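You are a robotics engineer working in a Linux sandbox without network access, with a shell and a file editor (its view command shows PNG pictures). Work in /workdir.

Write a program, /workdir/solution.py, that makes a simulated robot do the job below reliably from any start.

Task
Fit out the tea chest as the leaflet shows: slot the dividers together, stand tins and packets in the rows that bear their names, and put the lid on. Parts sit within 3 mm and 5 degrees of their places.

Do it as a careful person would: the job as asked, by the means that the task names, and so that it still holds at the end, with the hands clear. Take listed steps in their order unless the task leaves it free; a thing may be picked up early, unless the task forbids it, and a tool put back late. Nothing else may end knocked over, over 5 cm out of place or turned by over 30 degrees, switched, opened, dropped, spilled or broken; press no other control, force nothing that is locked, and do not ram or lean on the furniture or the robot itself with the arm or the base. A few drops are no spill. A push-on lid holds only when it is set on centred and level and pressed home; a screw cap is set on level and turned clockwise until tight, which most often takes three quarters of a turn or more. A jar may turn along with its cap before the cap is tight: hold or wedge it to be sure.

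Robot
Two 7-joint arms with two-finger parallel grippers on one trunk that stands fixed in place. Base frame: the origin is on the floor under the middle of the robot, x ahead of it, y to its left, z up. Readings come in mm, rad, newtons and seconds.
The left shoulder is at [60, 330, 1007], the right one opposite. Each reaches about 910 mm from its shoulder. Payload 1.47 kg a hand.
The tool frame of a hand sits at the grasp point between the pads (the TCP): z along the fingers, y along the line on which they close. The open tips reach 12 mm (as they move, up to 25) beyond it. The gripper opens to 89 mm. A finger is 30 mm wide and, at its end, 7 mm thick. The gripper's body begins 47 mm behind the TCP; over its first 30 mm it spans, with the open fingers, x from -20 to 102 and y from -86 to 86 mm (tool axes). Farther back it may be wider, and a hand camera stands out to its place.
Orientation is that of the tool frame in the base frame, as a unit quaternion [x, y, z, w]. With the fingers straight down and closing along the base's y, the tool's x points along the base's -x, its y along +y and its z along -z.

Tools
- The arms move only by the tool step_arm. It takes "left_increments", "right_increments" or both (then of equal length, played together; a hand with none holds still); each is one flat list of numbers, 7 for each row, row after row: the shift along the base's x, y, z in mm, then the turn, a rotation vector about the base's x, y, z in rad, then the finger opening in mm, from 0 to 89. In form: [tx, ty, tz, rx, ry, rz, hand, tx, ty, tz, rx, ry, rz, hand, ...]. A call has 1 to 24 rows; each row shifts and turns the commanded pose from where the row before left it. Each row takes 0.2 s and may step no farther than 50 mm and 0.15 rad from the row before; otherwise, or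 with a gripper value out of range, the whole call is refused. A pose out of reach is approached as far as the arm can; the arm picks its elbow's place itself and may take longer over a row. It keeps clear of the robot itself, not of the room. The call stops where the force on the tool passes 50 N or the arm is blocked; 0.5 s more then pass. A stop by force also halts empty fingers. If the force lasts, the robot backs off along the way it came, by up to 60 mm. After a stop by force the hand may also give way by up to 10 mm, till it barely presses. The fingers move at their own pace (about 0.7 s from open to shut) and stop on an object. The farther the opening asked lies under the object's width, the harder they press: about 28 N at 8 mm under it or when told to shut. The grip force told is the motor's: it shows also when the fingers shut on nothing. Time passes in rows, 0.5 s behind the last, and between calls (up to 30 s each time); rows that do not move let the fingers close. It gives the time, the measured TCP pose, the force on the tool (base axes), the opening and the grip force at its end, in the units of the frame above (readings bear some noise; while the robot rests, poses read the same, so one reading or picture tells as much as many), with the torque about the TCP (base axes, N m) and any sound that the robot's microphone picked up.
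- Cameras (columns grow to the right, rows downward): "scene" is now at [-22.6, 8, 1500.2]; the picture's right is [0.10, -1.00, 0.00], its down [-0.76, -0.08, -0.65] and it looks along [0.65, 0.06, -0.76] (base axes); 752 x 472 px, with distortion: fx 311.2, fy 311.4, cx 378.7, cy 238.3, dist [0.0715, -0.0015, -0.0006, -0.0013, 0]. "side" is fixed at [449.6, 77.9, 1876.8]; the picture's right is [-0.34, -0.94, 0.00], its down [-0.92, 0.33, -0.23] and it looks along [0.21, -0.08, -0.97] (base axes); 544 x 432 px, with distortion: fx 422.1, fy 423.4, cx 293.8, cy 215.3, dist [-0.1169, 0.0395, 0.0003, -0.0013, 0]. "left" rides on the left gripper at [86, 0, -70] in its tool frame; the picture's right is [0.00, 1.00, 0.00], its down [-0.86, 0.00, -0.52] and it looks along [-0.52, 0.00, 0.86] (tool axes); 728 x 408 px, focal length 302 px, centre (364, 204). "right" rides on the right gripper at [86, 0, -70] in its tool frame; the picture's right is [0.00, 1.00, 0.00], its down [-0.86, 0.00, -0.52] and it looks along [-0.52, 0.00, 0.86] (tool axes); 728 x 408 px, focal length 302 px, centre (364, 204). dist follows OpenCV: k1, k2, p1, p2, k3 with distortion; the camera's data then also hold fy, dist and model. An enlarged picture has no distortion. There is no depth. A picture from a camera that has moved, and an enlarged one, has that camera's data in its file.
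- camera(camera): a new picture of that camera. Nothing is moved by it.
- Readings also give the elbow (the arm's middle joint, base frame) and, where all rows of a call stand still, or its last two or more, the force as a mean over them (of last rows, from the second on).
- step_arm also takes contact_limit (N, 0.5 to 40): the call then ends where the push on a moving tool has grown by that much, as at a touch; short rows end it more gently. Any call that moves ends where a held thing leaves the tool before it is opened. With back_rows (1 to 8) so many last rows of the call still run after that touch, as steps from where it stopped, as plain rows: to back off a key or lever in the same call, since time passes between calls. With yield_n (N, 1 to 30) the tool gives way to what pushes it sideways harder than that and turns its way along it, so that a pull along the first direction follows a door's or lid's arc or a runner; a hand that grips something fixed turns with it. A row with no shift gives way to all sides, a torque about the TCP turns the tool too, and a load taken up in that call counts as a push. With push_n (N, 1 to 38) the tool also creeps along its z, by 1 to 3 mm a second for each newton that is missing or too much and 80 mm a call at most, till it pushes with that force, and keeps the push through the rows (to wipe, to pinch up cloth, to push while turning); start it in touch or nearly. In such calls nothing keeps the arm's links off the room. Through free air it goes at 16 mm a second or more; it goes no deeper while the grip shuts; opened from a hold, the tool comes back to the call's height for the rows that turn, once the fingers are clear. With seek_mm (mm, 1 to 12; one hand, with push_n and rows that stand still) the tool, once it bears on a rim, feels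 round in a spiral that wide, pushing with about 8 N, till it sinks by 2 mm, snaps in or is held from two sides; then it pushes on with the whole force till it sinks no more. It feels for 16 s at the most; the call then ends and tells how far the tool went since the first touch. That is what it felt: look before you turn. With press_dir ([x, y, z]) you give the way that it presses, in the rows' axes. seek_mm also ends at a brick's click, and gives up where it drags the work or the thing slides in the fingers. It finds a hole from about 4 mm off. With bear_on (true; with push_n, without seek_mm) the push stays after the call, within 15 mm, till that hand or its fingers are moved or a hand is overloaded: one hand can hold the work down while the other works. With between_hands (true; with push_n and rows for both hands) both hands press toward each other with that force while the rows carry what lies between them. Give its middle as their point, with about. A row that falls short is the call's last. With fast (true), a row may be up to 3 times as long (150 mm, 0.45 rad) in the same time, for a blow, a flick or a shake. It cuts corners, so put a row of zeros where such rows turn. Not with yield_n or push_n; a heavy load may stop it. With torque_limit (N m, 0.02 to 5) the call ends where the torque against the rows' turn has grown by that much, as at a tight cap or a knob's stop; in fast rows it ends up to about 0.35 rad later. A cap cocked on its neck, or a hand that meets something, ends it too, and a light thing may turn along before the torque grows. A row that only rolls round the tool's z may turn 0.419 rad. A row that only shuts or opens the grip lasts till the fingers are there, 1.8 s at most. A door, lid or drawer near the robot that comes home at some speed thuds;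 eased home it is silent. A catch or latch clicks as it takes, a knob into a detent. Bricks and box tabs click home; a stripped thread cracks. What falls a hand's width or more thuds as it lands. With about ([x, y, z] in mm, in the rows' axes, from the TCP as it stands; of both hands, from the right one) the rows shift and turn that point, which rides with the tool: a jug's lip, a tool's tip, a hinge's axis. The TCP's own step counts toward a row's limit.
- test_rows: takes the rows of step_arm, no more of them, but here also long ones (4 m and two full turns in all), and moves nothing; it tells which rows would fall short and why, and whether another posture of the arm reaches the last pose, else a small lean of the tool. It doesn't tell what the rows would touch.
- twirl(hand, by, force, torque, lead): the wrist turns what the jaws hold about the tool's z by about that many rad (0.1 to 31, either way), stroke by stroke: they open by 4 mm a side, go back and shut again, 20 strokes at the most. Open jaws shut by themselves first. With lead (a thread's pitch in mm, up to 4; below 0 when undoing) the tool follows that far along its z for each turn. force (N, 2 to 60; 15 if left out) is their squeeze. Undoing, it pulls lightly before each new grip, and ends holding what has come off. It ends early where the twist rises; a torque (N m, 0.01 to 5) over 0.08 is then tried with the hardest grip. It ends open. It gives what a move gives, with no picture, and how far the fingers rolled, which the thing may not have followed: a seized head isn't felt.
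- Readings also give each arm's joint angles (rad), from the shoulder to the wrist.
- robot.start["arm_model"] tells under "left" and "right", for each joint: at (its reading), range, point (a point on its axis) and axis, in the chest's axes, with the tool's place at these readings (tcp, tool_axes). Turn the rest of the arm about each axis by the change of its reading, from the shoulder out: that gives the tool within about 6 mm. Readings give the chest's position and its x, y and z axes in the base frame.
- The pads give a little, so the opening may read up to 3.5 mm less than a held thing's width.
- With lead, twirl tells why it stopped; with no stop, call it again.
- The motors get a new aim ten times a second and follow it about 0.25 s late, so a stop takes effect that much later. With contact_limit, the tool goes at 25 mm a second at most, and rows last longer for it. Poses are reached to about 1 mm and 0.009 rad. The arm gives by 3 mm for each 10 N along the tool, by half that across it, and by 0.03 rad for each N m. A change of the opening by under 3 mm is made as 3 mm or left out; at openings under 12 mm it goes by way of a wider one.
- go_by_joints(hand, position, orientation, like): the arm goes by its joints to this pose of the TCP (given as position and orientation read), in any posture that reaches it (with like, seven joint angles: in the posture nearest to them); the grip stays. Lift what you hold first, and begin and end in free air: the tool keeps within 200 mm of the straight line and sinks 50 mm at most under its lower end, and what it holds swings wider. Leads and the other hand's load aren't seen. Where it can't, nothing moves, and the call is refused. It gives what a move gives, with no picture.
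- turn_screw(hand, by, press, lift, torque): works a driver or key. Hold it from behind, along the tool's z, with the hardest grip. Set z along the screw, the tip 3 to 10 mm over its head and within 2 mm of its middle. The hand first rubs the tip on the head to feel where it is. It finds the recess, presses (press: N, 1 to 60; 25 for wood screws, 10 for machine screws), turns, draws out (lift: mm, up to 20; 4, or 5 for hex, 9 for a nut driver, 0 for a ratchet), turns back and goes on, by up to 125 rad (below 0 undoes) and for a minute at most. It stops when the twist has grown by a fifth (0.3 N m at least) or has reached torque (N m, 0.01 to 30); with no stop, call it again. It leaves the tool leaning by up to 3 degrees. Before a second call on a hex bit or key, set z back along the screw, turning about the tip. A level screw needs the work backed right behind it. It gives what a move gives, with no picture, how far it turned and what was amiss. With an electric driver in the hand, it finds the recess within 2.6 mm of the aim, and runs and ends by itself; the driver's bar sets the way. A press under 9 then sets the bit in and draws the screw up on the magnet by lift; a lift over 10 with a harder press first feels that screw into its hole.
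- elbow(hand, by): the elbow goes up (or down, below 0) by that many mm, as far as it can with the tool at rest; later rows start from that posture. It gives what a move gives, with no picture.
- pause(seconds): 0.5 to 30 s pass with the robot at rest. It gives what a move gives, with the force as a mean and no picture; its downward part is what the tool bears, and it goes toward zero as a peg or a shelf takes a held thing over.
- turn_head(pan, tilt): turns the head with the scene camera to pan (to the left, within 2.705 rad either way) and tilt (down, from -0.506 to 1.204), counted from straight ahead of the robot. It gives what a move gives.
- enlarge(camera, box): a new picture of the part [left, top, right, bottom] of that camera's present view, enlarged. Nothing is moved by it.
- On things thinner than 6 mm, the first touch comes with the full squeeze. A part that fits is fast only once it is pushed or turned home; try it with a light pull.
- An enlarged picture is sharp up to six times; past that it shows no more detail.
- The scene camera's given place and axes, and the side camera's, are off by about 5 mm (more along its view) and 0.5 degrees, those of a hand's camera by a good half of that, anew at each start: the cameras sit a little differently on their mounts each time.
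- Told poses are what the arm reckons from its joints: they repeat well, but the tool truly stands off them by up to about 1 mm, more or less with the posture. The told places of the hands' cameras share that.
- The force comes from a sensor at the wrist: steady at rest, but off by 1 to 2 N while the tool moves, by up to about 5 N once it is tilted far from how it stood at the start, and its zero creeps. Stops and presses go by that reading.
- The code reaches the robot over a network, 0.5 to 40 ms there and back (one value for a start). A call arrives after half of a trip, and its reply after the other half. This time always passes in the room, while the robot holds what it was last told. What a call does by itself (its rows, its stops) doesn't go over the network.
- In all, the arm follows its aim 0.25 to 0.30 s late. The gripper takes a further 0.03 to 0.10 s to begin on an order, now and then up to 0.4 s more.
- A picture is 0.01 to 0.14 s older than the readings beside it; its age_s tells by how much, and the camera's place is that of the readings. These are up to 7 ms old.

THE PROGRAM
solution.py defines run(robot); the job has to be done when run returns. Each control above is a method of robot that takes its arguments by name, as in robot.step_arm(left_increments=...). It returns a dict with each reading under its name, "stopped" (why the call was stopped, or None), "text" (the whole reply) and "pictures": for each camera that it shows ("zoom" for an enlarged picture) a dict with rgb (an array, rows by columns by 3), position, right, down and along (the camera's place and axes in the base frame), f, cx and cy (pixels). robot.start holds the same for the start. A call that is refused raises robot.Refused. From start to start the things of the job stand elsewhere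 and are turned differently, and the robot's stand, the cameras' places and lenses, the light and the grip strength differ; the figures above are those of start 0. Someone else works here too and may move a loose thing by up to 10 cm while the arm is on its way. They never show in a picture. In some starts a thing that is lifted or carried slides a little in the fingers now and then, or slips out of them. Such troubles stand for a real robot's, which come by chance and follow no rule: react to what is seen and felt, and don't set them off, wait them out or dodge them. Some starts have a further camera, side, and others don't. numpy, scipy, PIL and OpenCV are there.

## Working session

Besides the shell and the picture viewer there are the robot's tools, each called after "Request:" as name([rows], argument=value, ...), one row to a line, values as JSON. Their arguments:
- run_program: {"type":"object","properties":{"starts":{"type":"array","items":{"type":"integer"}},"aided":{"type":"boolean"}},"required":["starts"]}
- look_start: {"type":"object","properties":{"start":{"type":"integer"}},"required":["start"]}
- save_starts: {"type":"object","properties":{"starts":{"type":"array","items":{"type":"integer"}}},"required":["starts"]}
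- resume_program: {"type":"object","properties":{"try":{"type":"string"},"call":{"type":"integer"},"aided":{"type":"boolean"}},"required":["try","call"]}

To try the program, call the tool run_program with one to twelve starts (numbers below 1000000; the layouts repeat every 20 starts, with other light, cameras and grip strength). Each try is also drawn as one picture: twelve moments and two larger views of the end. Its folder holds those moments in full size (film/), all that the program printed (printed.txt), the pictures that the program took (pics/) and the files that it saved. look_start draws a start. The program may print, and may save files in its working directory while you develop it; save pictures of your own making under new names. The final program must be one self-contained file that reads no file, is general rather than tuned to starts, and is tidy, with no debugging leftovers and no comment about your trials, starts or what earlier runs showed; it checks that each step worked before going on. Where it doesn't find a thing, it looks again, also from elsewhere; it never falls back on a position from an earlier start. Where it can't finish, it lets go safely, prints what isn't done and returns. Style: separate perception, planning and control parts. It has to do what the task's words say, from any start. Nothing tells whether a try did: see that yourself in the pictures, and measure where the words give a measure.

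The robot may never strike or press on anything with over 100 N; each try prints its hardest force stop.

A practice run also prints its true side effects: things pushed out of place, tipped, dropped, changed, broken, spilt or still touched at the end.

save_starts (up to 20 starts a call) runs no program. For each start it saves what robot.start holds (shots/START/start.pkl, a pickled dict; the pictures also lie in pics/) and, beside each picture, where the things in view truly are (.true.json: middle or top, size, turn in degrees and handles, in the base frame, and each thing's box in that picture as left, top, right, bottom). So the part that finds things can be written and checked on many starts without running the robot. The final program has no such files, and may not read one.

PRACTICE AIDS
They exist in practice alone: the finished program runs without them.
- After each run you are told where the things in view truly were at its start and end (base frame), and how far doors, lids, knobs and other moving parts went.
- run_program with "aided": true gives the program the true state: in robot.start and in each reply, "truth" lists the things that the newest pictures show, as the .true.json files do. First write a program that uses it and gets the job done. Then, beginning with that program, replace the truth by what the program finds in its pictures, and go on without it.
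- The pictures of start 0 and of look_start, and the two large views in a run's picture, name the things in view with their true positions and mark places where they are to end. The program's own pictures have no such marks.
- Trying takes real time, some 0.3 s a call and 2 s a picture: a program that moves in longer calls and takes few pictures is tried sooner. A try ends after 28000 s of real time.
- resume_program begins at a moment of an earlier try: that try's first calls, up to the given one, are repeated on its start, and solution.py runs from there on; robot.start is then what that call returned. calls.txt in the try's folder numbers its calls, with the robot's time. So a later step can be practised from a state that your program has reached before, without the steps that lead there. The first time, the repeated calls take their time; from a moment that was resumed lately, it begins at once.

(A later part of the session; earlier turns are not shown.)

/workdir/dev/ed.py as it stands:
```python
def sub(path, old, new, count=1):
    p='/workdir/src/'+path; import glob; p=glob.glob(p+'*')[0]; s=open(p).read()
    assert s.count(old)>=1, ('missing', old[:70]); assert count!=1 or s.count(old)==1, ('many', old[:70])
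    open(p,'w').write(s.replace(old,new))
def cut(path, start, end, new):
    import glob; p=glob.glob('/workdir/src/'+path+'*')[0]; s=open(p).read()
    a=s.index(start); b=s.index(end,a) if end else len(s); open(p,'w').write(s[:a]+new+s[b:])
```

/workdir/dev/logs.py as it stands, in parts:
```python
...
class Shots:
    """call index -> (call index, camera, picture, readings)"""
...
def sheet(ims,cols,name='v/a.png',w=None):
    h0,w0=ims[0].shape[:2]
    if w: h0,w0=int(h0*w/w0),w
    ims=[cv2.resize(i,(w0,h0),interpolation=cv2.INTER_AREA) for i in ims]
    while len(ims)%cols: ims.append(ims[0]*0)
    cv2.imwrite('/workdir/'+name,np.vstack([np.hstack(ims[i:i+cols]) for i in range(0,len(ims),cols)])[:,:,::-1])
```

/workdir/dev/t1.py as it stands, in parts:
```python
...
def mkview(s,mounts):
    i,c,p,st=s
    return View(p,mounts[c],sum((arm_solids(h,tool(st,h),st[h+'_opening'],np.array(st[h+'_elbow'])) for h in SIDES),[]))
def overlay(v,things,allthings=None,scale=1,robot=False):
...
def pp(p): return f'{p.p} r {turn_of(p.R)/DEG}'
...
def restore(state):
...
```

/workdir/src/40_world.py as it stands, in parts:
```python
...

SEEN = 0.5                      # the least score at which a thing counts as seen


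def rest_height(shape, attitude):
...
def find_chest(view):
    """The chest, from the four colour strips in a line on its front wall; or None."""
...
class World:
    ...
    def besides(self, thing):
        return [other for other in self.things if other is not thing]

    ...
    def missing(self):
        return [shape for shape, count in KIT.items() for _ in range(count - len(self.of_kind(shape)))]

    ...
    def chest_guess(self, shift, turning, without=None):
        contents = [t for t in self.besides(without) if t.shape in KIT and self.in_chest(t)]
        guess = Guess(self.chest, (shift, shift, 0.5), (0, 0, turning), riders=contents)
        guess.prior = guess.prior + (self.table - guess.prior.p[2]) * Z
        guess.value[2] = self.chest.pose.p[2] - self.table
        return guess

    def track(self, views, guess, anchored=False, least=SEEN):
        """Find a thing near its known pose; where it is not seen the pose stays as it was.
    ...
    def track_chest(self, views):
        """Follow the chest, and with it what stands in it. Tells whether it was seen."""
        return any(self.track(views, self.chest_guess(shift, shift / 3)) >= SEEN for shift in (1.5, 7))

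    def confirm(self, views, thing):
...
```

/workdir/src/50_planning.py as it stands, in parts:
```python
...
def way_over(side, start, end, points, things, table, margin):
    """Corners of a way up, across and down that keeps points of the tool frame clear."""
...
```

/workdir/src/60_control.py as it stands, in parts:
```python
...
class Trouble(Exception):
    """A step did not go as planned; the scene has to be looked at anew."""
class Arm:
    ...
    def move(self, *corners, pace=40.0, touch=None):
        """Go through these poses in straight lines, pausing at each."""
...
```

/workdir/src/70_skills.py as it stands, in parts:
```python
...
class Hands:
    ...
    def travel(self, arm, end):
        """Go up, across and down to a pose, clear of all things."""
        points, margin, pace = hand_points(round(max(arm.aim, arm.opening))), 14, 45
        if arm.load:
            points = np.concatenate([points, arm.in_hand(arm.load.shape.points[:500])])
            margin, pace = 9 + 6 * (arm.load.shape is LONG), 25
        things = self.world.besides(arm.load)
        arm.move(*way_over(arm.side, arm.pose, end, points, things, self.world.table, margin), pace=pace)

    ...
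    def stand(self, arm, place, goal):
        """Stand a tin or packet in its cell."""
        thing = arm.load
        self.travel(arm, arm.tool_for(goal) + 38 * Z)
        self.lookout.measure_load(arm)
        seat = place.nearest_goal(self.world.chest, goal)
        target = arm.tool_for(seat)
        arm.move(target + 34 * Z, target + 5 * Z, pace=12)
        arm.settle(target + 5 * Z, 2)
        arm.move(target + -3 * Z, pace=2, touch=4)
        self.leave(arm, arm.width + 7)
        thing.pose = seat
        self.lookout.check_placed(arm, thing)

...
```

View /workdir/v/b.png

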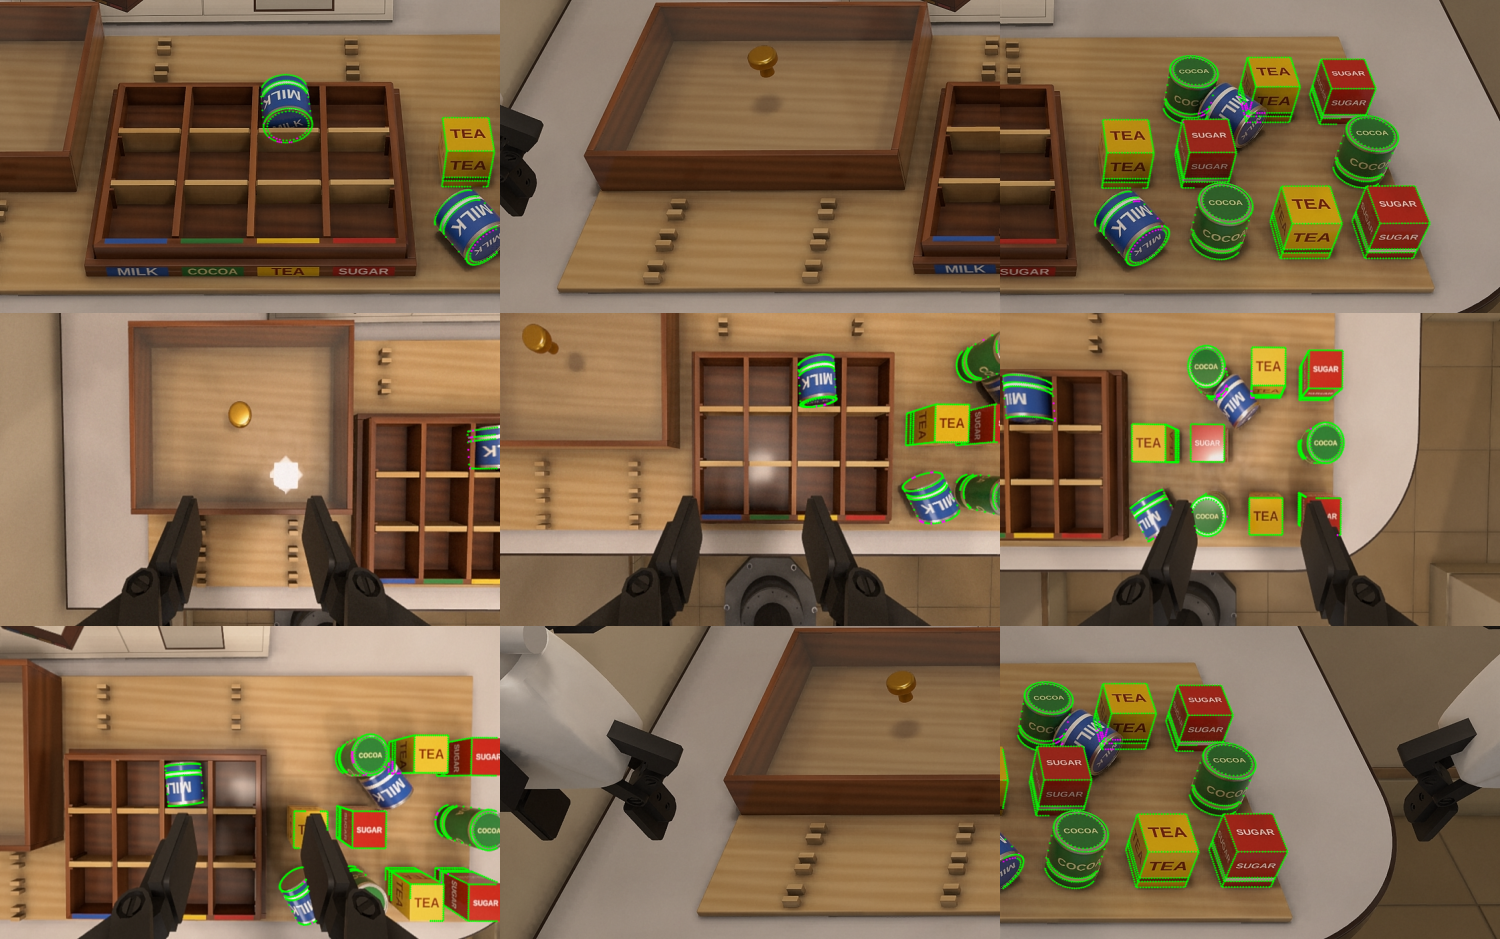

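```bash
cd /workdir; python3 - <<'E'
import sys; sys.path.insert(0,'dev')
from ed import *
sub('40','''        return any(self.track(views, self.chest_guess(shift, shift / 3)) >= SEEN for shift in (1.5, 7))
''','''        score = self.track(views, self.chest_guess(1.5, 0.5))
        if score < WELL_SEEN:
            score = max(score, self.track(views, self.chest_guess(7, 2.3), least=max(SEEN, score + 0.04)))
        return score >= SEEN
''')
sub('40','''SEEN = 0.5                      # the least score at which a thing counts as seen
''','''SEEN = 0.5                      # the least score at which a thing counts as seen
WELL_SEEN = 0.66                # below this, a better pose may lie near by
''')
sub('70','''        things = self.world.besides(arm.load)
        arm.move(*way_over(arm.side, arm.pose, end, points, things, self.world.table, margin), pace=pace)''','''        things, margin = self.world.besides(arm.load), margin + 16 * bool(self.world.missing())
        arm.move(*way_over(arm.side, arm.pose, end, points, things, self.world.table, margin), pace=pace)''')
sub('70','''        arm.move(target + 34 * Z, target + 5 * Z, pace=12)
''','''        arm.move(target + 34 * Z, pace=12)
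        if arm.move(target + 5 * Z, pace=5, touch=6):
            raise Trouble(f"something is in the way of the {thing.shape.name}")
''')
E
cat nt; ./nt 027_start138 552 600 | cut -c1-230
```

```text
#!/bin/bash
# nt run from to : notes between call numbers
awk -v a=$2 -v b=$3 '{n=$1; gsub(/[\[\]]/,"",n); if(n+0>=a && n+0<=b) print}' $(ls -d /workdir/runs/$1* | awk "{print length, \$0}" | sort -n | head -1 | cut -d" " -f2)/notes.txt | sed 's/load //; s/true-est//; s/  */ /g; s/\[ /[/g' | cut -c1-200
[552] track tea pa n1 0.87 [752.4 -134.2 753.2] yaw 1.7 up [-0. -0.] d [-0.2 -0.8 0.3] [0. -0. 0.1] | [0.6 1.2 -0.2] yaw -88.0 tilt 0
[552] approach True
[553] r t879 n1 [-1.4 -2. -0.2] -> [750.8 -134.3 809.1] F [-0.4 0.3 0.2] op 61.1 
[554] r t880 n5 [0.3 0.1 -23.9] -> [751.3 -134.8 786. ] F [-0.1 0.3 -0.1] op 61.1 
[555] r t881 n1 [-0.2 0.6 -0.8] -> [751.5 -133.8 784.4] F [-0.2 0.1 0.1] op 61.1 
[556] r t882 n1 [0. 0. 0.] -> [751.4 -134.1 784.9] F [0.2 -0.1 -0.1] op 43.2 
[557] r t884 n9 [-15.1 147.3 45.7] -> [740.8 -3.4 832. ] F [0. -18.6 3.4] op 43.7 [741.9 -4.9 800.4] yaw 1.0 up [-0.1 2.6] | [0.1 -0.1 -0.4] yaw -89.0 tilt 4
[557] TROUBLE the right arm fell short
[558] DROPPED tea packet row 10 of 11 [746.9 -116.9 796.8]
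[558] TROUBLE dropped on purpose
[559] r t890 n5 [-43. -13.3 111.1] -> [703.8 -130.2 909.3] F [0. 0.1 -0.3] op 58.5 
[560] SURVEY
[563] track chest n3 0.30 [670.6 44.8 727.9] yaw 1.2 up [-0. 0.] d [0. 0. 0.] [0. 0. 0.] 
[563] track chest n3 0.40 [670.6 44.8 727.9] yaw 1.2 up [-0. 0.] d [0. 0. 0.] [0. 0. 0.] 
[570] track chest n3 0.29 [462.4 117.1 727.9] yaw -177.7 up [0. -0.] d [0. 0. 0.] [0. 0. 0.] 
[570] track chest n3 0.29 [462.4 117.1 727.9] yaw -177.7 up [0. -0.] d [0. 0. 0.] [0. 0. 0.] 
[570] track lid n3 0.60 [763.6 346.4 727.7] yaw -179.9 up [-0. -0.] d [-4.5 -5.4 -0.2] [0. -0. -0.] 
[570] track tea pa n3 0.83 [599.3 -310.9 752.9] yaw 0.2 up [-0. -0.] d [0. 1.7 0. ] [0. -0. -0.1] | [-0.3 0.9 0.1] yaw -90.0 tilt 0
[570] track sugar n3 0.83 [599.6 -386.9 752.8] yaw 0.2 up [-0. -0.] d [0.1 1.7 -0. ] [0. -0. 0.1] | [-0.6 0.9 0.2] yaw -90.0 tilt 0
[570] track sugar n3 0.78 [684.3 -234.6 752.9] yaw -0.4 up [-0. 0.] d [0.1 1.8 -0. ] [-0. -0. -0.4] | [-0.3 0.6 0.1] yaw -90.0 tilt 0
[570] track milk t n3 0.00 [466.6 17.5 759.9] yaw -178.8 up [0. 0.] d [0. 0. 0.] [0. 0. 0.] | no truth near
[570] track milk t n3 0.00 [400. 16.2 759.9] yaw -177.0 up [0. 0.] d [0. 0. 0.] [0. 0. 0.] | no truth near
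[570] track cocoa n3 0.02 [529.1 86.5 761.9] yaw -177.8 up [0. 0.] d [0. 0. 0.] [0. 0. 0.] | no truth near
[570] track cocoa n3 0.00 [396.9 81.8 761.9] yaw -178.6 up [0. 0.] d [0. 0. 0.] [0. 0. 0.] | no truth near
[570] track cocoa n3 0.00 [463.9 84. 761.9] yaw -177.5 up [0. 0.] d [0. 0. 0.] [0. 0. 0.] | no truth near
[570] track tea pa n3 0.00 [460.4 150.2 760.9] yaw -177.7 up [0. 0.] d [0. 0. 0.] [0. 0. 0.] | no truth near
[582] track lid n9 0.72 [764.6 420.7 726.8] yaw 179.8 up [-0. 0.] d [0.6 1.6 -1.1] [-0. -0. -0.] 
[582] track lid n9 0.64 [797. 388.3 727.3] yaw -90.0 up [-0. 0.] d [0.7 -0.4 -0.6] [-0. -0. 0.1] 
[582] track lid n9 0.61 [797.6 452.5 726.9] yaw -90.3 up [-0. 0.] d [0.4 0.8 -0.9] [-0. -0. -0.1] 
[582] track lid n9 0.55 [797.4 435.6 727. ] yaw -90.2 up [-0. 0.] d [0.3 1.6 -0.9] [-0. -0. -0.] 
[582] track lid n9 0.52 [797.6 486.6 727.1] yaw -90.4 up [-0. -0.] d [0.3 -0.5 -0.8] [0. -0. -0.1] 
[582] track lid n9 0.51 [797.6 469.2 727.1] yaw -90.4 up [-0. -0.] d [0.3 -0.2 -0.8] [0. -0. -0.2] 
[582] track lid n9 0.40 [659.5 127.5 727.7] yaw 2.8 up [0. 0.] d [2.7 0.4 -0.2] [-0. 0. -0.5] 
[582] track lid n9 0.50 [776.4 426.7 797.5] yaw -94.5 up [-15.1 4.7] d [-0.1 0.7 -1.1] [0.3 -2.6 -2.2] 
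[582] track lid n9 0.44 [773.8 378.9 796.2] yaw -89.5 up [-13.7 -2.8] d [-3.3 2.5 2.1] [1.7 2.8 -0. ] 
[582] track lid n9 0.44 [728.3 401.6 806.5] yaw -1.3 up [-15.3 1. ] d [1.5 -1.1 -2. ] [-0.8 -0.3 -0.7] 
[582] track lid n9 0.46 [774.4 419.7 798.9] yaw -93.9 up [-14.9 4.1] d [-7.2 -0.7 0.6] [0.1 -2. -1.7] 
[582] track lid n9 0.53 [770.2 426.6 766.2] yaw -91.6 up [-3. 1.8] d [-0.8 0.1 -0.5] [0.1 -0. 0.2] 
[582] track milk t n9 0.27 [731.4 233.7 751.9] yaw 0.0 up [-0. 0.] d [4.3 2.3 0. ] [-0. -0. 0.] | [-7.4 -5.7 8.1] yaw -87.0 tilt 0
[582] track milk t n9 0.31 [664.7 228.7 752. ] yaw -0.0 up [0. 0.] d [2.6 -2.1 0.1] [-0. 0. -0.] | [-6.7 -2.7 8. ] yaw -88.0 tilt 0
[582] track milk t n9 0.07 [717.6 27.2 751.9] yaw -0.0 up [-0. -0.] d [-0.6 0.2 0. ] [0. -0. -0.] | [18.4 9.8 7.1] yaw -178.0 tilt 90
[582] track milk t n9 0.31 [664.7 228.7 751.9] yaw -0.0 up [0. 0.] d [-4.4 -3.1 0. ] [-0. 0. -0.] | [-6.7 -2.7 8.1] yaw -88.0 tilt 0
[582] track milk t n9 0.31 [664.7 228.7 752. ] yaw -0.0 up [0. 0.] d [2.8 10.6 0.1] [-0. 0. -0.] | [-6.7 -2.7 8. ] yaw -88.0 tilt 0
[582] track milk t n9 0.31 [664.7 228.7 751.9] yaw -0.0 up [0. 0.] d [0.5 -12.9 0.1] [-0. 0. -0.] | [-6.7 -2.7 8.1] yaw -88.0 tilt 0
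[582] track milk t n9 0.22 [659.2 219.4 776.9] yaw -90.8 up [-68.2 0.8] Z -0.37 d [0.7 0.8 -0.7] [-0.7 -0.8 0. ] | [-1.2 6.6 -16.9] yaw -88.0 tilt 0
[582] track milk t n9 0.34 [657.8 230.4 769.5] yaw -50.8 up [-14. -13.4] d [-1.8 2.4 -7.9] [-3. 1.7 0. ] | [0.2 -4.4 -9.5] yaw -88.0 tilt 0
[582] track milk t n9 0.49 [657.2 226.9 760.8] yaw -0.0 up [-0.4 -1.5] d [-0.7 -1.1 1. ] [1.5 -0.4 0. ] | [0.8 -0.9 -0.8] yaw -88.0 tilt 0
[582] track milk t n9 0.34 [673.1 218.6 768.5] yaw -90.5 up [-59.1 0.5] Z -0.51 d [5.2 -0.8 -3.6] [8.4 -0.5 -0. ] | [-15.1 7.4 -8.5] yaw -88.0 tilt 0
[582] track milk t n9 0.28 [687.1 169. 809.3] yaw 90.6 up [65.3 0.6] Z 0.42 d [-1.6 1.3 0.8] [-2.2 0.6 0. ] | no truth near
[582] track milk t n9 0.29 [690.3 193.9 808.4] yaw -27.3 up [-20. -42.2] Z 0.66 d [-0.2 -0. 0.7] [3.9 0.5 0. ] | no truth near
[582] track milk t n9 0.31 [727.4 235.7 752.2] yaw -2.6 up [-2.9 -63.1] Z 0.45 d [0.3 0. 0.6] [-4.3 -2.9 0. ] | [-3.4 -7.7 7.8] yaw -87.0 tilt 0
[582] track milk t n9 0.26 [727.4 236.8 750.4] yaw 76.9 up [63.3 -14.2] Z 0.38 d [0.5 -1.5 -0.3] [-0.4 -14.2 -0. ] | [-3.4 -8.8 9.6] yaw -87.0 tilt 0
[582] track milk t n9 0.14 [702.3 209.3 766.6] yaw -89.1 up [-68.1 -0.9] Z -0.37 d [0.1 -0.9 1.2] [-0.6 0.9 0. ] | [21.7 18.7 -6.6] yaw -87.0 tilt 0
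[582] track milk t n9 0.17 [699.6 196. 771.7] yaw 97.4 up [82.6 7.4] Z 0.02 d [1.5 -4.2 1.6] [-1. -2.6 0. ] | [24.4 32. -11.7] yaw -87.0 tilt 0
[582] track milk t n9 0.50 [655.4 225.9 762.1] yaw -102.8 up [0.2 -0.4] d [-0.9 -8.4 -2.7] [-22.8 0.4 0. ] | [2.6 0.1 -2.1] yaw -88.0 tilt 0
[582] track milk t n9 0.31 [651. 223.9 765.5] yaw 88.1 up [48.8 1.6] Z 0.66 d [0.1 -0.5 -2.9] [3.5 6.8 0. ] | [7. 2.1 -5.5] yaw -88.0 tilt 0
[582] track milk t n9 0.52 [726.9 33.4 754.9] yaw 91.5 up [59.2 1.7] Z 0.51 d [1.6 1.3 4.7] [-8.3 1.7 -0. ] | [9.1 3.6 4.1] yaw -178.0 tilt 90
[582] track milk t n9 0.44 [718. 37.5 768.4] yaw 95.2 up [55.5 5.9] Z 0.56 d [-1.5 0.2 0.8] [-11.5 5.9 0. ] | [18. -0.5 -9.4] yaw -178.0 tilt 90
[582] track milk t n9 0.47 [657.9 228.5 771.1] yaw -102.6 up [5.3 6.9] Z -0.99 d [-3.2 -1.8 -8.9] [3.9 -7.6 0. ] | [0.1 -2.5 -11.1] yaw -88.0 tilt 0
[582] track cocoa n9 0.32 [598.7 160.1 754. ] yaw 0.0 up [-0. -0.] d [-0.2 0.3 0.2] [0. -0. 0.] | [-2.7 -3.1 8. ] yaw -88.0 tilt 0
[582] track cocoa n9 0.28 [664.1 162.2 754. ] yaw 0.0 up [0. -0.] d [0.4 -0. 0.1] [0. 0. 0.] | [-3.1 -2.2 8. ] yaw -88.0 tilt 0
[582] track cocoa n9 0.18 [709.2 168.3 753.7] yaw -0.0 up [0. -0.] d [-7.3 1.3 -0.2] [0. 0. -0.] | [18.8 -6.3 8.3] yaw -88.0 tilt 0
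[582] track cocoa n9 0.32 [602. 158.5 753.9] yaw 0.0 up [-0. -0.] d [0.1 -1.3 0. ] [0. -0. 0.] | [-6. -1.5 8.1] yaw -88.0 tilt 0
[582] track cocoa n9 0.28 [664.2 163.6 753.8] yaw -0.0 up [0. -0.] d [-4.3 -8.4 -0.1] [0. 0. -0.] | [-3.2 -3.6 8.2] yaw -88.0 tilt 0
[582] track cocoa n9 0.32 [599. 158.2 753.9] yaw -0.0 up [0. 0.] d [-2.8 8.2 0. ] [-0. 0. -0.] | [-3. -1.2 8.1] yaw -88.0 tilt 0
[582] track cocoa n9 0.20 [580.8 157.7 754.2] yaw -0.0 up [0. 0.] d [-0.6 0. 0.3] [-0. 0. -0.] | [15.2 -0.7 7.8] yaw -88.0 tilt 0
[582] track cocoa n9 0.60 [593.8 156.4 764.3] yaw -0.0 up [-2.2 -0.7] d [1.4 -2.9 -5.5] [0.7 -2.2 -0. ] | [2.2 0.6 -2.3] yaw -88.0 tilt 0
[582] track cocoa n9 0.27 [602.4 150.4 772.7] yaw -92.4 up [-72.7 2.6] Z -0.29 d [7.2 -4. 3.8] [-5.4 -2.6 -0. ] | [-6.4 6.6 -10.7] yaw -88.0 tilt 0
[582] track cocoa n9 0.52 [658.5 160.4 762.5] yaw -51.0 up [2.1 -1. ] d [-1.4 -11. -3.5] [-23.5 2.1 -0. ] | [2.5 -0.4 -0.5] yaw -88.0 tilt 0
[582] track cocoa n9 0.24 [670.2 160.5 770.4] yaw -90.8 up [-67.2 0.9] Z 0.39 d [-0.3 0.3 0.8] [-0.3 -0.9 -0. ] | [-9.2 -0.5 -8.4] yaw -88.0 tilt 0
[582] track cocoa n9 0.59 [594.4 157.5 764.1] yaw -0.1 up [-3.3 -2.7] d [-0. 2. 2.2] [2.7 -3.3 0. ] | [1.6 -0.5 -2.1] yaw -88.0 tilt 0
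[582] track cocoa n9 0.29 [603. 158. 763.6] yaw -80.8 up [-74.5 -9.6] Z 0.21 d [-5.7 -0.7 6.2] [10.2 9.6 -0. ] | [-7. -1. -1.6] yaw -88.0 tilt 0
[582] track cocoa n9 0.52 [658.4 160.4 762.5] yaw 0.0 up [2.1 -0.9] d [-2.6 -0.7 0.6] [0.9 2.1 0. ] | [2.6 -0.4 -0.5] yaw -88.0 tilt 0
[582] track cocoa n9 0.22 [668.1 177.2 771.8] yaw -28.6 up [-21.4 -40.5] Z 0.67 d [-2.5 1.5 1.2] [3.1 -1.2 0. ] | [-7.1 -17.2 -9.8] yaw -88.0 tilt 0
[582] track cocoa n9 0.60 [593. 156. 764.8] yaw -0.0 up [-0.6 -0. ] d [5.3 1.4 -5.1] [0. -0.6 -0. ] | [3. 1. -2.8] yaw -88.0 tilt 0
[582] track cocoa n9 0.40 [587.9 159. 760.8] yaw 52.2 up [10.9 -5.2] d [-0.1 -9.2 2.7] [-10.7 2.7 0. ] | [8.1 -2. 1.2] yaw -88.0 tilt 0
[582] track cocoa n9 0.29 [567.8 148.7 792.4] yaw 91.3 up [66.3 1.4] Z 0.40 d [0.7 -1.8 0.5] [-1.2 1.4 -0. ] | [28.2 8.3 -30.4] yaw -88.0 tilt 0
[582] track cocoa n9 0.11 [575.6 160.1 794.4] yaw 82.7 up [45.5 -5.5] Z -0.69 d [-0.4 0.8 0.1] [-1. -0.6 0. ] | [20.4 -3.1 -32.4] yaw -88.0 tilt 0
[582] track cocoa n9 0.40 [666.8 148.8 801.3] yaw -147.2 up [-32.7 57.1] Z -0.06 d [-10.5 7.4 -3.3] [3.6 -7.2 0. ] | [-5.8 11.2 -39.3] yaw -88.0 tilt 0
[582] track cocoa n9 0.24 [647.7 142.7 794.4] yaw 89.3 up [64.4 -0.8] Z 0.43 d [-1.1 0.7 -0.3] [-3.1 -0.8 0. ] | [13.3 17.3 -32.4] yaw -88.0 tilt 0
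[582] track cocoa n9 0.40 [593.1 156. 765.2] yaw -0.0 up [0.8 0.2] Z -1.00 d [0.1 -0. -0.4] [0.1 0.2 0. ] | [2.9 1. -3.2] yaw -88.0 tilt 0
[582] track cocoa n9 0.45 [659.4 164.4 768.1] yaw -0.1 up [-0.8 5.9] Z -0.99 d [0.7 -4.2 -5.6] [5. 1.3 -0. ] | [1.6 -4.4 -6.1] yaw -88.0 tilt 0
[582] track cocoa n9 0.27 [667. 148.9 801. ] yaw -147.1 up [32.7 -56.8] Z 0.08 d [-0.2 0.3 0.1] [1.2 -0.1 0. ] | [-6. 11.1 -39. ] yaw -88.0 tilt 0
[582] FOUND cocoa tin [593. 156. 764.8] yaw -0.0 up [-0.6 -0. ] | [3. 1. -2.8] yaw -88.0 tilt 0
[582] track tea pa n9 0.30 [667.7 99.8 753. ] yaw 0.4 up [-0. 0.] d [-1.1 0.3 0.1] [-0. -0. 0.4] | [-3.7 -5.8 8. ] yaw -88.0 tilt 0
[582] track tea pa n9 0.22 [674.5 90.5 752.8] yaw 20.5 up [-0. -0.] d [-0.5 -0.2 -0.1] [0. -0. 2.5] | [-10.5 3.5 8.2] yaw -88.0 tilt 0
[582] track tea pa n9 0.11 [732.2 -110.2 752.9] yaw -1.4 up [-0. 0.] d [4.5 -1.4 -0. ] [-0. -0. -1.4] | [17.8 0.2 0.1] yaw -88.0 tilt 0
[582] track tea pa n9 0.31 [667.9 97.2 752.8] yaw 1.8 up [-0. -0.] d [-6.1 -2.4 -0. ] [0. -0. 1.8] | [-3.9 -3.2 8.2] yaw -88.0 tilt 0
[582] track tea pa n9 0.31 [667.5 97.1 752.9] yaw 0.1 up [-0. -0.] d [-1.6 -7.4 0. ] [0. -0. 0.1] | [-3.5 -3.1 8.1] yaw -88.0 tilt 0
[582] track tea pa n9 0.35 [654.8 90. 784.8] yaw -3.7 up [-18.4 -5.7] d [0.2 1.8 -0.6] [-8.1 -0.8 -3.8] | [9.2 4. -23.8] yaw -88.0 tilt 0
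[582] track tea pa n9 0.43 [655.9 87. 795.5] yaw 98.9 up [32. 14.] Z -0.81 d [1.1 8.4 4.7] [9.6 -0.6 -1.8] | [8.1 7. -34.5] yaw -88.0 tilt 0
[582] track tea pa n9 0.47 [661.1 93.1 767.5] yaw 1.5 up [-2.2 -1.5] d [-0.6 -0.7 -1.3] [1.5 -2.2 1.5] | [2.9 0.9 -6.5] yaw -88.0 tilt 0
[582] track tea pa n9 0.38 [662.5 93.7 770. ] yaw 3.0 up [-0.2 -0.8] Z -1.00 d [0.8 0.2 -1.1] [-0.8 -0.2 -3. ] | [1.5 0.3 -9. ] yaw -88.0 tilt 0
[582] track tea pa n9 0.34 [643.9 94.3 804.6] yaw 5.8 up [7.8 -81.3] Z -0.07 d [3.6 2.7 -0. ] [6.6 5.7 8.4] | [20.1 -0.3 -43.6] yaw -88.0 tilt 0
[582] track tea pa n9 0.44 [644.6 90.7 809.5] yaw 94.8 up [27.4 6. ] Z -0.88 d [3.2 2.3 0.6] [-5.5 1.3 -8.9] | [19.4 3.3 -48.5] yaw -88.0 tilt 0
[582] track tea pa n9 0.35 [663.8 92.6 780.1] yaw 1.8 up [2.6 -8.2] d [0.6 -4.1 -4.8] [8.2 2.5 1.6] | [0.2 1.4 -19.1] yaw -88.0 tilt 0
[582] track tea pa n9 0.36 [668. 91.3 787.8] yaw -173.0 up [-12.2 14.1] Z -0.95 d [4.7 3.1 -0.9] [6.1 2.2 -14.8] | [-4. 2.7 -26.8] yaw -88.0 tilt 0
[582] track tea pa n9 0.36 [667.2 91.8 792.8] yaw -168.4 up [-8.4 15.7] Z -0.95 d [0.6 -1.7 -0.5] [4.7 -0.6 -2.9] | [-3.2 2.2 -31.8] yaw -88.0 tilt 0
[582] track tea pa n9 0.41 [664. 93.8 796.3] yaw 3.7 up [-1.2 -1.6] d [4.8 0.3 3.4] [1.5 -1.3 3.7] | [-0. 0.2 -35.3] yaw -88.0 tilt 0
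[582] track tea pa n9 0.46 [660.4 92.9 766.9] yaw 1.5 up [2.5 1.7] Z -1.00 d [-0.7 0.2 0.6] [0.1 0.3 0.1] | [3.6 1.1 -5.9] yaw -88.0 tilt 0
[582] track tea pa n9 0.31 [661.7 93.2 767.2] yaw 1.7 up [-1.7 88.2] Z -0.01 d [0.6 0.3 0. ] [-2. -0.2 0. ] | [2.3 0.8 -6.2] yaw -88.0 tilt 0
[582] track tea pa n9 0.36 [663.3 92.4 778.1] yaw -145.3 up [-81.4 -3.2] Z -0.14 d [10.5 -0.5 -2.5] [2. -5.7 -3.6] | [0.7 1.6 -17.1] yaw -88.0 tilt 0
[582] track tea pa n9 0.32 [663.7 92.6 764.2] yaw 1.9 up [2.2 -83.6] Z -0.10 d [2.5 -3.4 0.7] [4.5 0.4 0.1] | [0.3 1.4 -3.2] yaw -88.0 tilt 0
[582] track tea pa n9 0.29 [665.3 94. 775.5] yaw 68.9 up [87. 1.3] Z 0.05 d [-7.8 1. 4.5] [0.2 -0.5 5. ] | [-1.3 -0. -14.5] yaw -88.0 tilt 0
[582] track tea pa n9 0.39 [644. 90.6 806.4] yaw 94.1 up [-30. -5.3] d [-0.3 1.9 -2.5] [-2.6 0.8 -0.4] | [20. 3.4 -45.4] yaw -88.0 tilt 0
[582] track tea pa n9 0.39 [643.9 90.8 809.1] yaw 95.4 up [63.4 3.3] Z 0.44 d [0.1 -0.1 -0.8] [1.5 0.9 -0.3] | [20.1 3.2 -48.1] yaw -88.0 tilt 0
[582] track tea pa n9 0.30 [646.4 93. 806.5] yaw 8.1 up [5.2 -84.6] Z -0.03 d [3.8 0.3 -1.9] [-1.6 -2.1 1.5] | [17.6 1. -45.5] yaw -88.0 tilt 0
[582] track tea pa n9 0.36 [644.8 90.9 810. ] yaw 95.3 up [-60.8 -3. ] Z -0.48 d [0.2 -0.3 -0.4] [-1.2 -0.9 0.5] | [19.2 3.1 -49. ] yaw -88.0 tilt 0
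[582] track tea pa n9 0.30 [643.3 92.2 810.4] yaw -165.1 up [-4.4 83.2] Z 0.09 d [1.2 -0.6 1.6] [-0.7 0.6 1.9] | [20.7 1.8 -49.4] yaw -88.0 tilt 0
[594] track lid n9 0.66 [762.6 420.3 728.5] yaw 179.8 up [0. 0.] d [-0.6 0.2 0.6] [-0. 0. 0.] 
[594] track lid n9 0.59 [795.5 387.4 728.5] yaw -90.1 up [0. -0.] d [-0.7 -1.3 0.6] [0. 0. 0.] 
[594] track lid n9 0.53 [795.8 450.7 728.3] yaw -90.1 up [0. 0.] d [-0.5 3.8 0.4] [-0. 0. 0.1] 
[594] track lid n9 0.35 [687.4 160.6 728. ] yaw 92.4 up [0. -0.] d [0.9 -0. 0.1] [0. 0. -0.1] 
[594] track lid n9 0.43 [655.5 127.1 728.1] yaw 2.5 up [0. 0.] d [0.7 -0.2 0.2] [-0. 0. -0.] 
[594] track lid n9 0.51 [795.5 360.7 728.5] yaw -90.1 up [0. 0.] d [0.2 1.7 0.6] [-0. 0. 0.2] 
[594] track lid n9 0.41 [688.1 145. 728. ] yaw 92.2 up [0. 0.] d [0.6 7.3 0.1] [-0. 0. -0.3] 
[594] track lid n9 0.67 [761.7 419.6 731.9] yaw 179.8 up [-0.9 0.1] d [2.7 1.4 -3.3] [0.1 -2.1 0.1] 
[594] track lid n9 0.60 [794.6 386.8 732.5] yaw -90.1 up [-0.9 0. ] d [0.2 -0.3 -7.5] [-2.1 -0. 0.1] 
[594] track lid n9 0.55 [765.1 420. 739.6] yaw 179.8 up [-5. 0.] d [2.2 0.4 -10.7] [0. -4. -0.1] 
[594] track lid n9 0.48 [762.9 422.3 813.6] yaw -93.2 up [-15.7 3.1] d [-0.2 0.2 1.5] [0.8 0. -0.2] 
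[594] track lid n9 0.47 [798.4 387.9 746. ] yaw -89.9 up [-6.3 -0.4] d [-0.9 -1.2 -9.6] [-2.7 0.4 0.2] 
[594] track milk t n9 0.46 [664.3 228.6 752.3] yaw -0.0 up [0. 0.] d [-2.6 1.6 0.4] [-0. 0. -0.] | [-6.3 -2.6 7.7] yaw -88.0 tilt 0
[594] track milk t n9 0.46 [664.3 228.6 752.3] yaw -0.0 up [0. 0.] d [-2.6 1.6 0.4] [-0. 0. -0.] | [-6.3 -2.6 7.7] yaw -88.0 tilt 0
[594] track milk t n9 0.46 [664.3 228.6 752.3] yaw -0.0 up [0. 0.] d [-7.4 11.5 0.4] [-0. 0. -0.] | [-6.3 -2.6 7.7] yaw -88.0 tilt 0
[594] track milk t n9 0.24 [680.9 234. 751.9] yaw -0.0 up [-0. -0.] d [-4.5 -5.2 0. ] [0. -0. -0.] | [-22.9 -8. 8.1] yaw -88.0 tilt 0
[594] track milk t n9 0.33 [652.4 219.7 810.2] yaw -160.6 up [-19.4 70.3] Z 0.06 d [0.4 2.3 1. ] [-3.2 -0.6 -0. ] | [5.6 6.3 -50.2] yaw -88.0 tilt 0
[594] track milk t n9 0.35 [654.6 214.3 790.9] yaw -109.8 up [-40.1 12.5] d [-1.1 -0.5 -0.9] [-2.2 1.5 0. ] | [3.4 11.7 -30.9] yaw -88.0 tilt 0
[594] track milk t n9 0.50 [664.9 226.5 765.1] yaw -100.4 up [-21.7 -2. ] d [-5.1 0.3 -3.1] [-1.7 6.7 -0. ] | [-6.9 -0.5 -5.1] yaw -88.0 tilt 0
[594] track milk t n9 0.51 [675.1 231. 771.5] yaw -79.4 up [-44.4 -10.1] Z 0.69 d [-4.7 2.2 2.9] [1. 5.2 0. ] | [-17.1 -5. -11.5] yaw -88.0 tilt 0
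[594] track milk t n9 0.45 [663.2 230.7 764.6] yaw -51.9 up [-17.1 -11.8] d [-4. -2.7 6.2] [-1.5 -1.3 -0. ] | [-5.2 -4.7 -4.6] yaw -88.0 tilt 0
[594] track milk t n9 0.51 [683.2 234.7 773.6] yaw -72.9 up [-67.5 -17.9] Z 0.23 d [-3.8 4.4 4.2] [8.4 18. 0. ] | [-25.2 -8.7 -13.6] yaw -88.0 tilt 0
[594] track milk t n9 0.48 [663. 222.8 768.2] yaw -102.6 up [-21.9 4.3] d [-1.2 0.5 0.2] [-0.1 0.6 0. ] | [-5. 3.2 -8.2] yaw -88.0 tilt 0
[594] track milk t n9 0.29 [656. 225.5 759.8] yaw 87.9 up [48.6 1.5] Z 0.66 d [2.1 1. -1. ] [3.3 6.7 0. ] | [2. 0.5 0.2] yaw -88.0 tilt 0
[594] track milk t n9 0.37 [640.5 219.8 798.8] yaw -56.0 up [-27.6 -7.5] d [3.4 3.6 -2.7] [4.3 -10.8 -0. ] | [17.5 6.2 -38.8] yaw -88.0 tilt 0
[594] track milk t n9 0.49 [635.5 218.9 806.7] yaw 104.3 up [26.9 9.4] Z -0.88 d [1.2 2.8 2.4] [-6. 3.3 0. ] | [22.5 7.1 -46.7] yaw -88.0 tilt 0
[594] track milk t n9 0.51 [664.9 226.8 765.7] yaw -100.0 up [-22. -2.9] d [-6.4 4.5 -4.2] [-1.5 7.7 0. ] | [-6.9 -0.8 -5.7] yaw -88.0 tilt 0
[594] track milk t n9 0.39 [651.4 227.4 777.3] yaw -51.4 up [-15. -11.9] d [0.4 2. -8. ] [-3.2 -0. 0. ] | [6.6 -1.4 -17.3] yaw -88.0 tilt 0
[594] track milk t n9 0.50 [665.7 229.3 771.4] yaw -55.5 up [-28.9 -10.4] d [3.4 2.7 2.7] [7.2 -9.3 0. ] | [-7.7 -3.3 -11.4] yaw -88.0 tilt 0
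[594] track milk t n9 0.42 [671.8 233.7 757.2] yaw -52.1 up [-19. -12.6] d [-2. -1.1 6.2] [0.5 -1.8 -0. ] | [-13.8 -7.7 2.8] yaw -88.0 tilt 0
[594] track milk t n9 0.51 [669.5 229.7 767. ] yaw -98.3 up [24.2 7. ] Z -0.90 d [-3.8 -4.1 0.8] [1.4 -4.5 0. ] | [-11.5 -3.7 -7. ] yaw -88.0 tilt 0
[594] track milk t n9 0.43 [635.8 218.6 806.2] yaw 104.0 up [-26.9 -8.8] d [-0.4 0.1 -0.5] [0.1 0.5 -0. ] | [22.2 7.4 -46.2] yaw -88.0 tilt 0
[594] track cocoa n9 0.42 [667. 161.2 754.2] yaw -0.0 up [0. 0.] d [1.7 2.1 0.4] [-0. 0. -0.] | [-6. -1.2 7.8] yaw -88.0 tilt 0
[594] track cocoa n9 0.42 [666.8 161. 754.3] yaw 0.0 up [0. 0.] d [1.9 10.2 0.4] [-0. 0. 0.] | [-5.8 -1. 7.7] yaw -88.0 tilt 0
[594] track cocoa n9 0.42 [667. 161.2 754.2] yaw -0.0 up [0. 0.] d [1.7 2.1 0.4] [-0. 0. -0.] | [-6. -1.2 7.8] yaw -88.0 tilt 0
[594] track cocoa n9 0.28 [686.1 156.3 753.8] yaw -0.0 up [-0. 0.] d [-2.9 0.6 -0. ] [-0. -0. -0.] | [-25.1 3.7 8.2] yaw -88.0 tilt 0
[594] track cocoa n9 0.43 [671.6 154.8 768.6] yaw -103.2 up [-21.2 5.6] d [-0.1 0.3 -1.5] [-0.5 -0.9 -0. ] | [-10.6 5.2 -6.6] yaw -88.0 tilt 0
[594] track cocoa n9 0.43 [667.2 155.1 772.9] yaw -104.1 up [-24.7 8.7] d [-0.3 7.7 -8.5] [3.7 -3.1 -0. ] | [-6.2 4.9 -10.9] yaw -88.0 tilt 0
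[594] track cocoa n9 0.52 [668. 157.8 802. ] yaw -92.7 up [-70.8 2.9] Z 0.32 d [1.1 -5.6 -7.1] [3.5 -2.9 -0. ] | [-7. 2.2 -40. ] yaw -88.0 tilt 0
[594] track cocoa n9 0.50 [662.2 160.3 801.4] yaw 0.7 up [-7.2 10.7] d [-2.4 1.9 -0.5] [-10.7 -7.2 0. ] | [-1.2 -0.3 -39.4] yaw -88.0 tilt 0
[594] track cocoa n9 0.43 [671.5 154.8 768.7] yaw -103.2 up [-21.2 5.6] d [-0. 0.3 -1.4] [-0.5 -0.9 -0. ] | [-10.5 5.2 -6.7] yaw -88.0 tilt 0
[594] track cocoa n9 0.35 [687.5 155.9 771.9] yaw -94.7 up [-68.2 5.1] Z 0.36 d [0.7 1.4 1.8] [1.3 -5.1 0. ] | [-26.5 4.1 -9.9] yaw -88.0 tilt 0
[594] track cocoa n9 0.43 [667.7 153.9 771.5] yaw -148.1 up [-23.8 11.1] d [-2.6 -0.2 1.8] [-1.2 16.3 0. ] | [-6.7 6.1 -9.5] yaw -88.0 tilt 0
[594] track cocoa n9 0.22 [672.6 145.6 763.6] yaw -178.8 up [-1.3 64.4] Z 0.43 d [2.3 2. -0.3] [-3.1 1.3 0. ] | [-11.6 14.4 -1.6] yaw -88.0 tilt 0
[594] track cocoa n9 0.50 [667.2 163.9 791.7] yaw -64.8 up [-44.5 -11.9] Z 0.68 d [10.2 2.5 -5.6] [0.5 -13.2 -0. ] | [-6.2 -3.9 -29.7] yaw -88.0 tilt 0
[594] track cocoa n9 0.24 [644.5 164.9 782.8] yaw 84.0 up [53.5 -4.3] Z 0.59 d [-1.4 -2.5 -1.9] [8.8 1.3 -0. ] | [16.5 -4.9 -20.8] yaw -88.0 tilt 0
[594] track cocoa n9 0.56 [669.2 156.4 775.7] yaw -102.6 up [21.7 -4.3] Z -0.93 d [-1.6 -2.8 -1.9] [-4. -3.6 -0. ] | [-8.2 3.6 -13.7] yaw -88.0 tilt 0
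[594] track tea pa n9 0.28 [675.7 80.5 752.9] yaw 8.5 up [-0. -0.] d [0.4 -3.4 -0. ] [0. -0. -9.5] | [-11.7 13.5 8.1] yaw -88.0 tilt 0
[594] track tea pa n9 0.27 [678.5 84.5 752.8] yaw 20.3 up [0. -0.] d [3.5 -2.4 -0. ] [0. 0. 2.3] | [-14.5 9.5 8.2] yaw -88.0 tilt 0
[594] track tea pa n9 0.24 [683.2 80.6 752.8] yaw 6.1 up [0. -0.] d [-6.3 -1.5 -0.1] [0. 0. -11.9] | [-19.2 13.4 8.2] yaw -88.0 tilt 0
[594] track tea pa n9 0.30 [670.6 88. 752.9] yaw 13.1 up [-0. -0.] d [5. -5.7 0. ] [0. 0. -4.9] | [-6.6 6. 8.1] yaw -88.0 tilt 0
[594] track tea pa n9 0.03 [435.9 256.8 752.4] yaw 24.1 up [6.6 6.5] d [-0.2 6.1 -0.5] [-3.7 8.5 6.3] | no truth near
[594] track tea pa n9 0.36 [662.3 91.9 780.1] yaw -3.0 up [-0.2 6.9] d [0.4 -1.8 3.3] [-6.9 -0.4 -3. ] | [1.7 2.1 -19.1] yaw -88.0 tilt 0
[594] track tea pa n9 0.34 [662.2 91.8 774.6] yaw -2.4 up [-0.2 -0.6] Z -1.00 d [0.3 2. 2.3] [-0.6 -0.2 2.4] | [1.8 2.2 -13.6] yaw -88.0 tilt 0
[594] track tea pa n9 0.36 [662.3 91.9 780.1] yaw -3.0 up [-0.2 6.9] d [0.4 -1.8 3.3] [-6.9 -0.4 -3. ] | [1.7 2.1 -19.1] yaw -88.0 tilt 0
[594] track tea pa n9 0.34 [662.2 91.8 774.6] yaw -2.4 up [-0.2 -0.6] Z -1.00 d [0.3 2. 2.3] [-0.6 -0.2 2.4] | [1.8 2.2 -13.6] yaw -88.0 tilt 0
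[594] track tea pa n9 0.22 [682.1 82. 756.9] yaw 96.4 up [16.2 7. ] d [-4.3 4.9 2.4] [-5.2 2.9 -7.9] | [-18.1 12. 4.1] yaw -88.0 tilt 0
[594] track tea pa n9 0.22 [680.9 80.6 751.7] yaw -83.2 up [-44.6 -6.7] Z -0.70 d [1.5 -1.5 0.1] [-0.3 1.8 1.9] | [-16.9 13.4 9.3] yaw -88.0 tilt 0
[594] track tea pa n9 0.28 [645.9 98.3 796.2] yaw 143.9 up [65.6 2.3] Z 0.41 d [-3.9 -3.2 -0.8] [1.7 2.4 0.8] | [18.1 -4.3 -35.2] yaw -88.0 tilt 0
[594] track tea pa n9 0.35 [651.6 100.3 806. ] yaw 6.5 up [-4.9 -70.9] Z 0.32 d [1.3 -3.6 -2.3] [0.6 -6.3 -4.7] | [12.4 -6.3 -45. ] yaw -88.0 tilt 0
[594] track tea pa n9 0.31 [665.8 92.6 793. ] yaw 168.2 up [9.5 21.8] d [-0.3 1.5 -0.5] [1.6 0.3 -3.1] | [-1.8 1.4 -32. ] yaw -88.0 tilt 0
[594] track tea pa n9 0.33 [670.5 96.5 791. ] yaw -82.2 up [-17.2 -12.6] Z -0.93 d [1.1 2.9 3.3] [0.4 -1.2 -3.6] | [-6.5 -2.5 -30. ] yaw -88.0 tilt 0
[594] SURVEYED missing ['lid', 'milk tin', 'milk tin', 'milk tin', 'cocoa tin', 'cocoa tin', 'tea packet', 'tea packet'] cpu 488
[594] PLAN cocoa tin [593. 156. 764.8] yaw -0.0 up [-0.6 -0. ] right cost 8 w 47.0 op 64 toolz [11.4 0. -99.3] -> place [529.7 86.8 761.9] yaw -177.7 up [-0. -0.] cpu 489
[595] r t988 n18 [162.5 576. -178.6] -> [592.4 155.5 821.6] F [-0.5 0. 0. ] op 64.5 
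[596] track cocoa n1 0.76 [596. 156.7 763. ] yaw -0.0 up [-0.7 -0.4] d [3. 0.7 -1.8] [0.3 -0.1 -0. ] | [0. 0.3 -1. ] yaw -88.0 tilt 0
[596] approach False
[596] PLAN cocoa tin [596. 156.7 763. ] yaw 2.2 up [-0.7 -0.4] right cost 8 w 47.0 op 64 toolz [11.6 1. -99.3] -> place [529.7 86.8 761.9] yaw -177.7 up [-0. -0.] cpu 490
[597] r t990 n3 [2.8 1.1 -2.5] -> [595.3 156.7 819.2] F [-0.4 0.2 -0.1] op 64.5 
[598] track cocoa n1 0.75 [596.3 157.1 762.8] yaw 2.2 up [-0.8 -0.5] d [0.4 0.3 -0.1] [0.1 -0.1 -0. ] | [-0.3 -0.1 -0.8] yaw -88.0 tilt 0
[598] approach True
[599] r t992 n6 [0.2 0.1 -27.4] -> [595.2 156.8 791.6] F [-0.7 0.2 0. ] op 64.5 
[600] r t993 n1 [0.3 0. 0.2] -> [595. 156.7 791.2] F [-0.5 -0.3 0.4] op 64.5 
```

```bash
cd /workdir; cat > /tmp/a.py <<'E'
exec(open('/workdir/dev/t1.py').read())
S=Shots('027_start138'); idx=[i for i in S.at if 563<i<=568]; print([(i,S.at[i][0]) for i in idx])
W,m=restore(S.log[563][2]['state'])
c=chest_at_strips
def chest_at_strips(*a):
    r=c(*a); print('  ',a[1:],pp(r[0].pose),round(r[1],2)); return r
ims=[]
for i in idx[1:3]:
    v=mkview(S[i],m); print(i); r=find_chest(v); ims.append(overlay(v,[r] if r else []))
sheet(ims,2)
E
python3 /tmp/a.py
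```

```text
[(565, 'scene'), (566, 'scene'), (567, 'scene'), (568, 'scene')]
566
   (array([366.07, 298.62]), array([238.96, 303.36]), 3) [468.12 118.54 723.37] r [  -0.     -0.   -177.67] 0.36
567
   (array([361.54, 339.64]), array([151.98, 347.81]), 3) [462.41 117.13 730.16] r [  -0.     -0.   -177.72] 0.51
```

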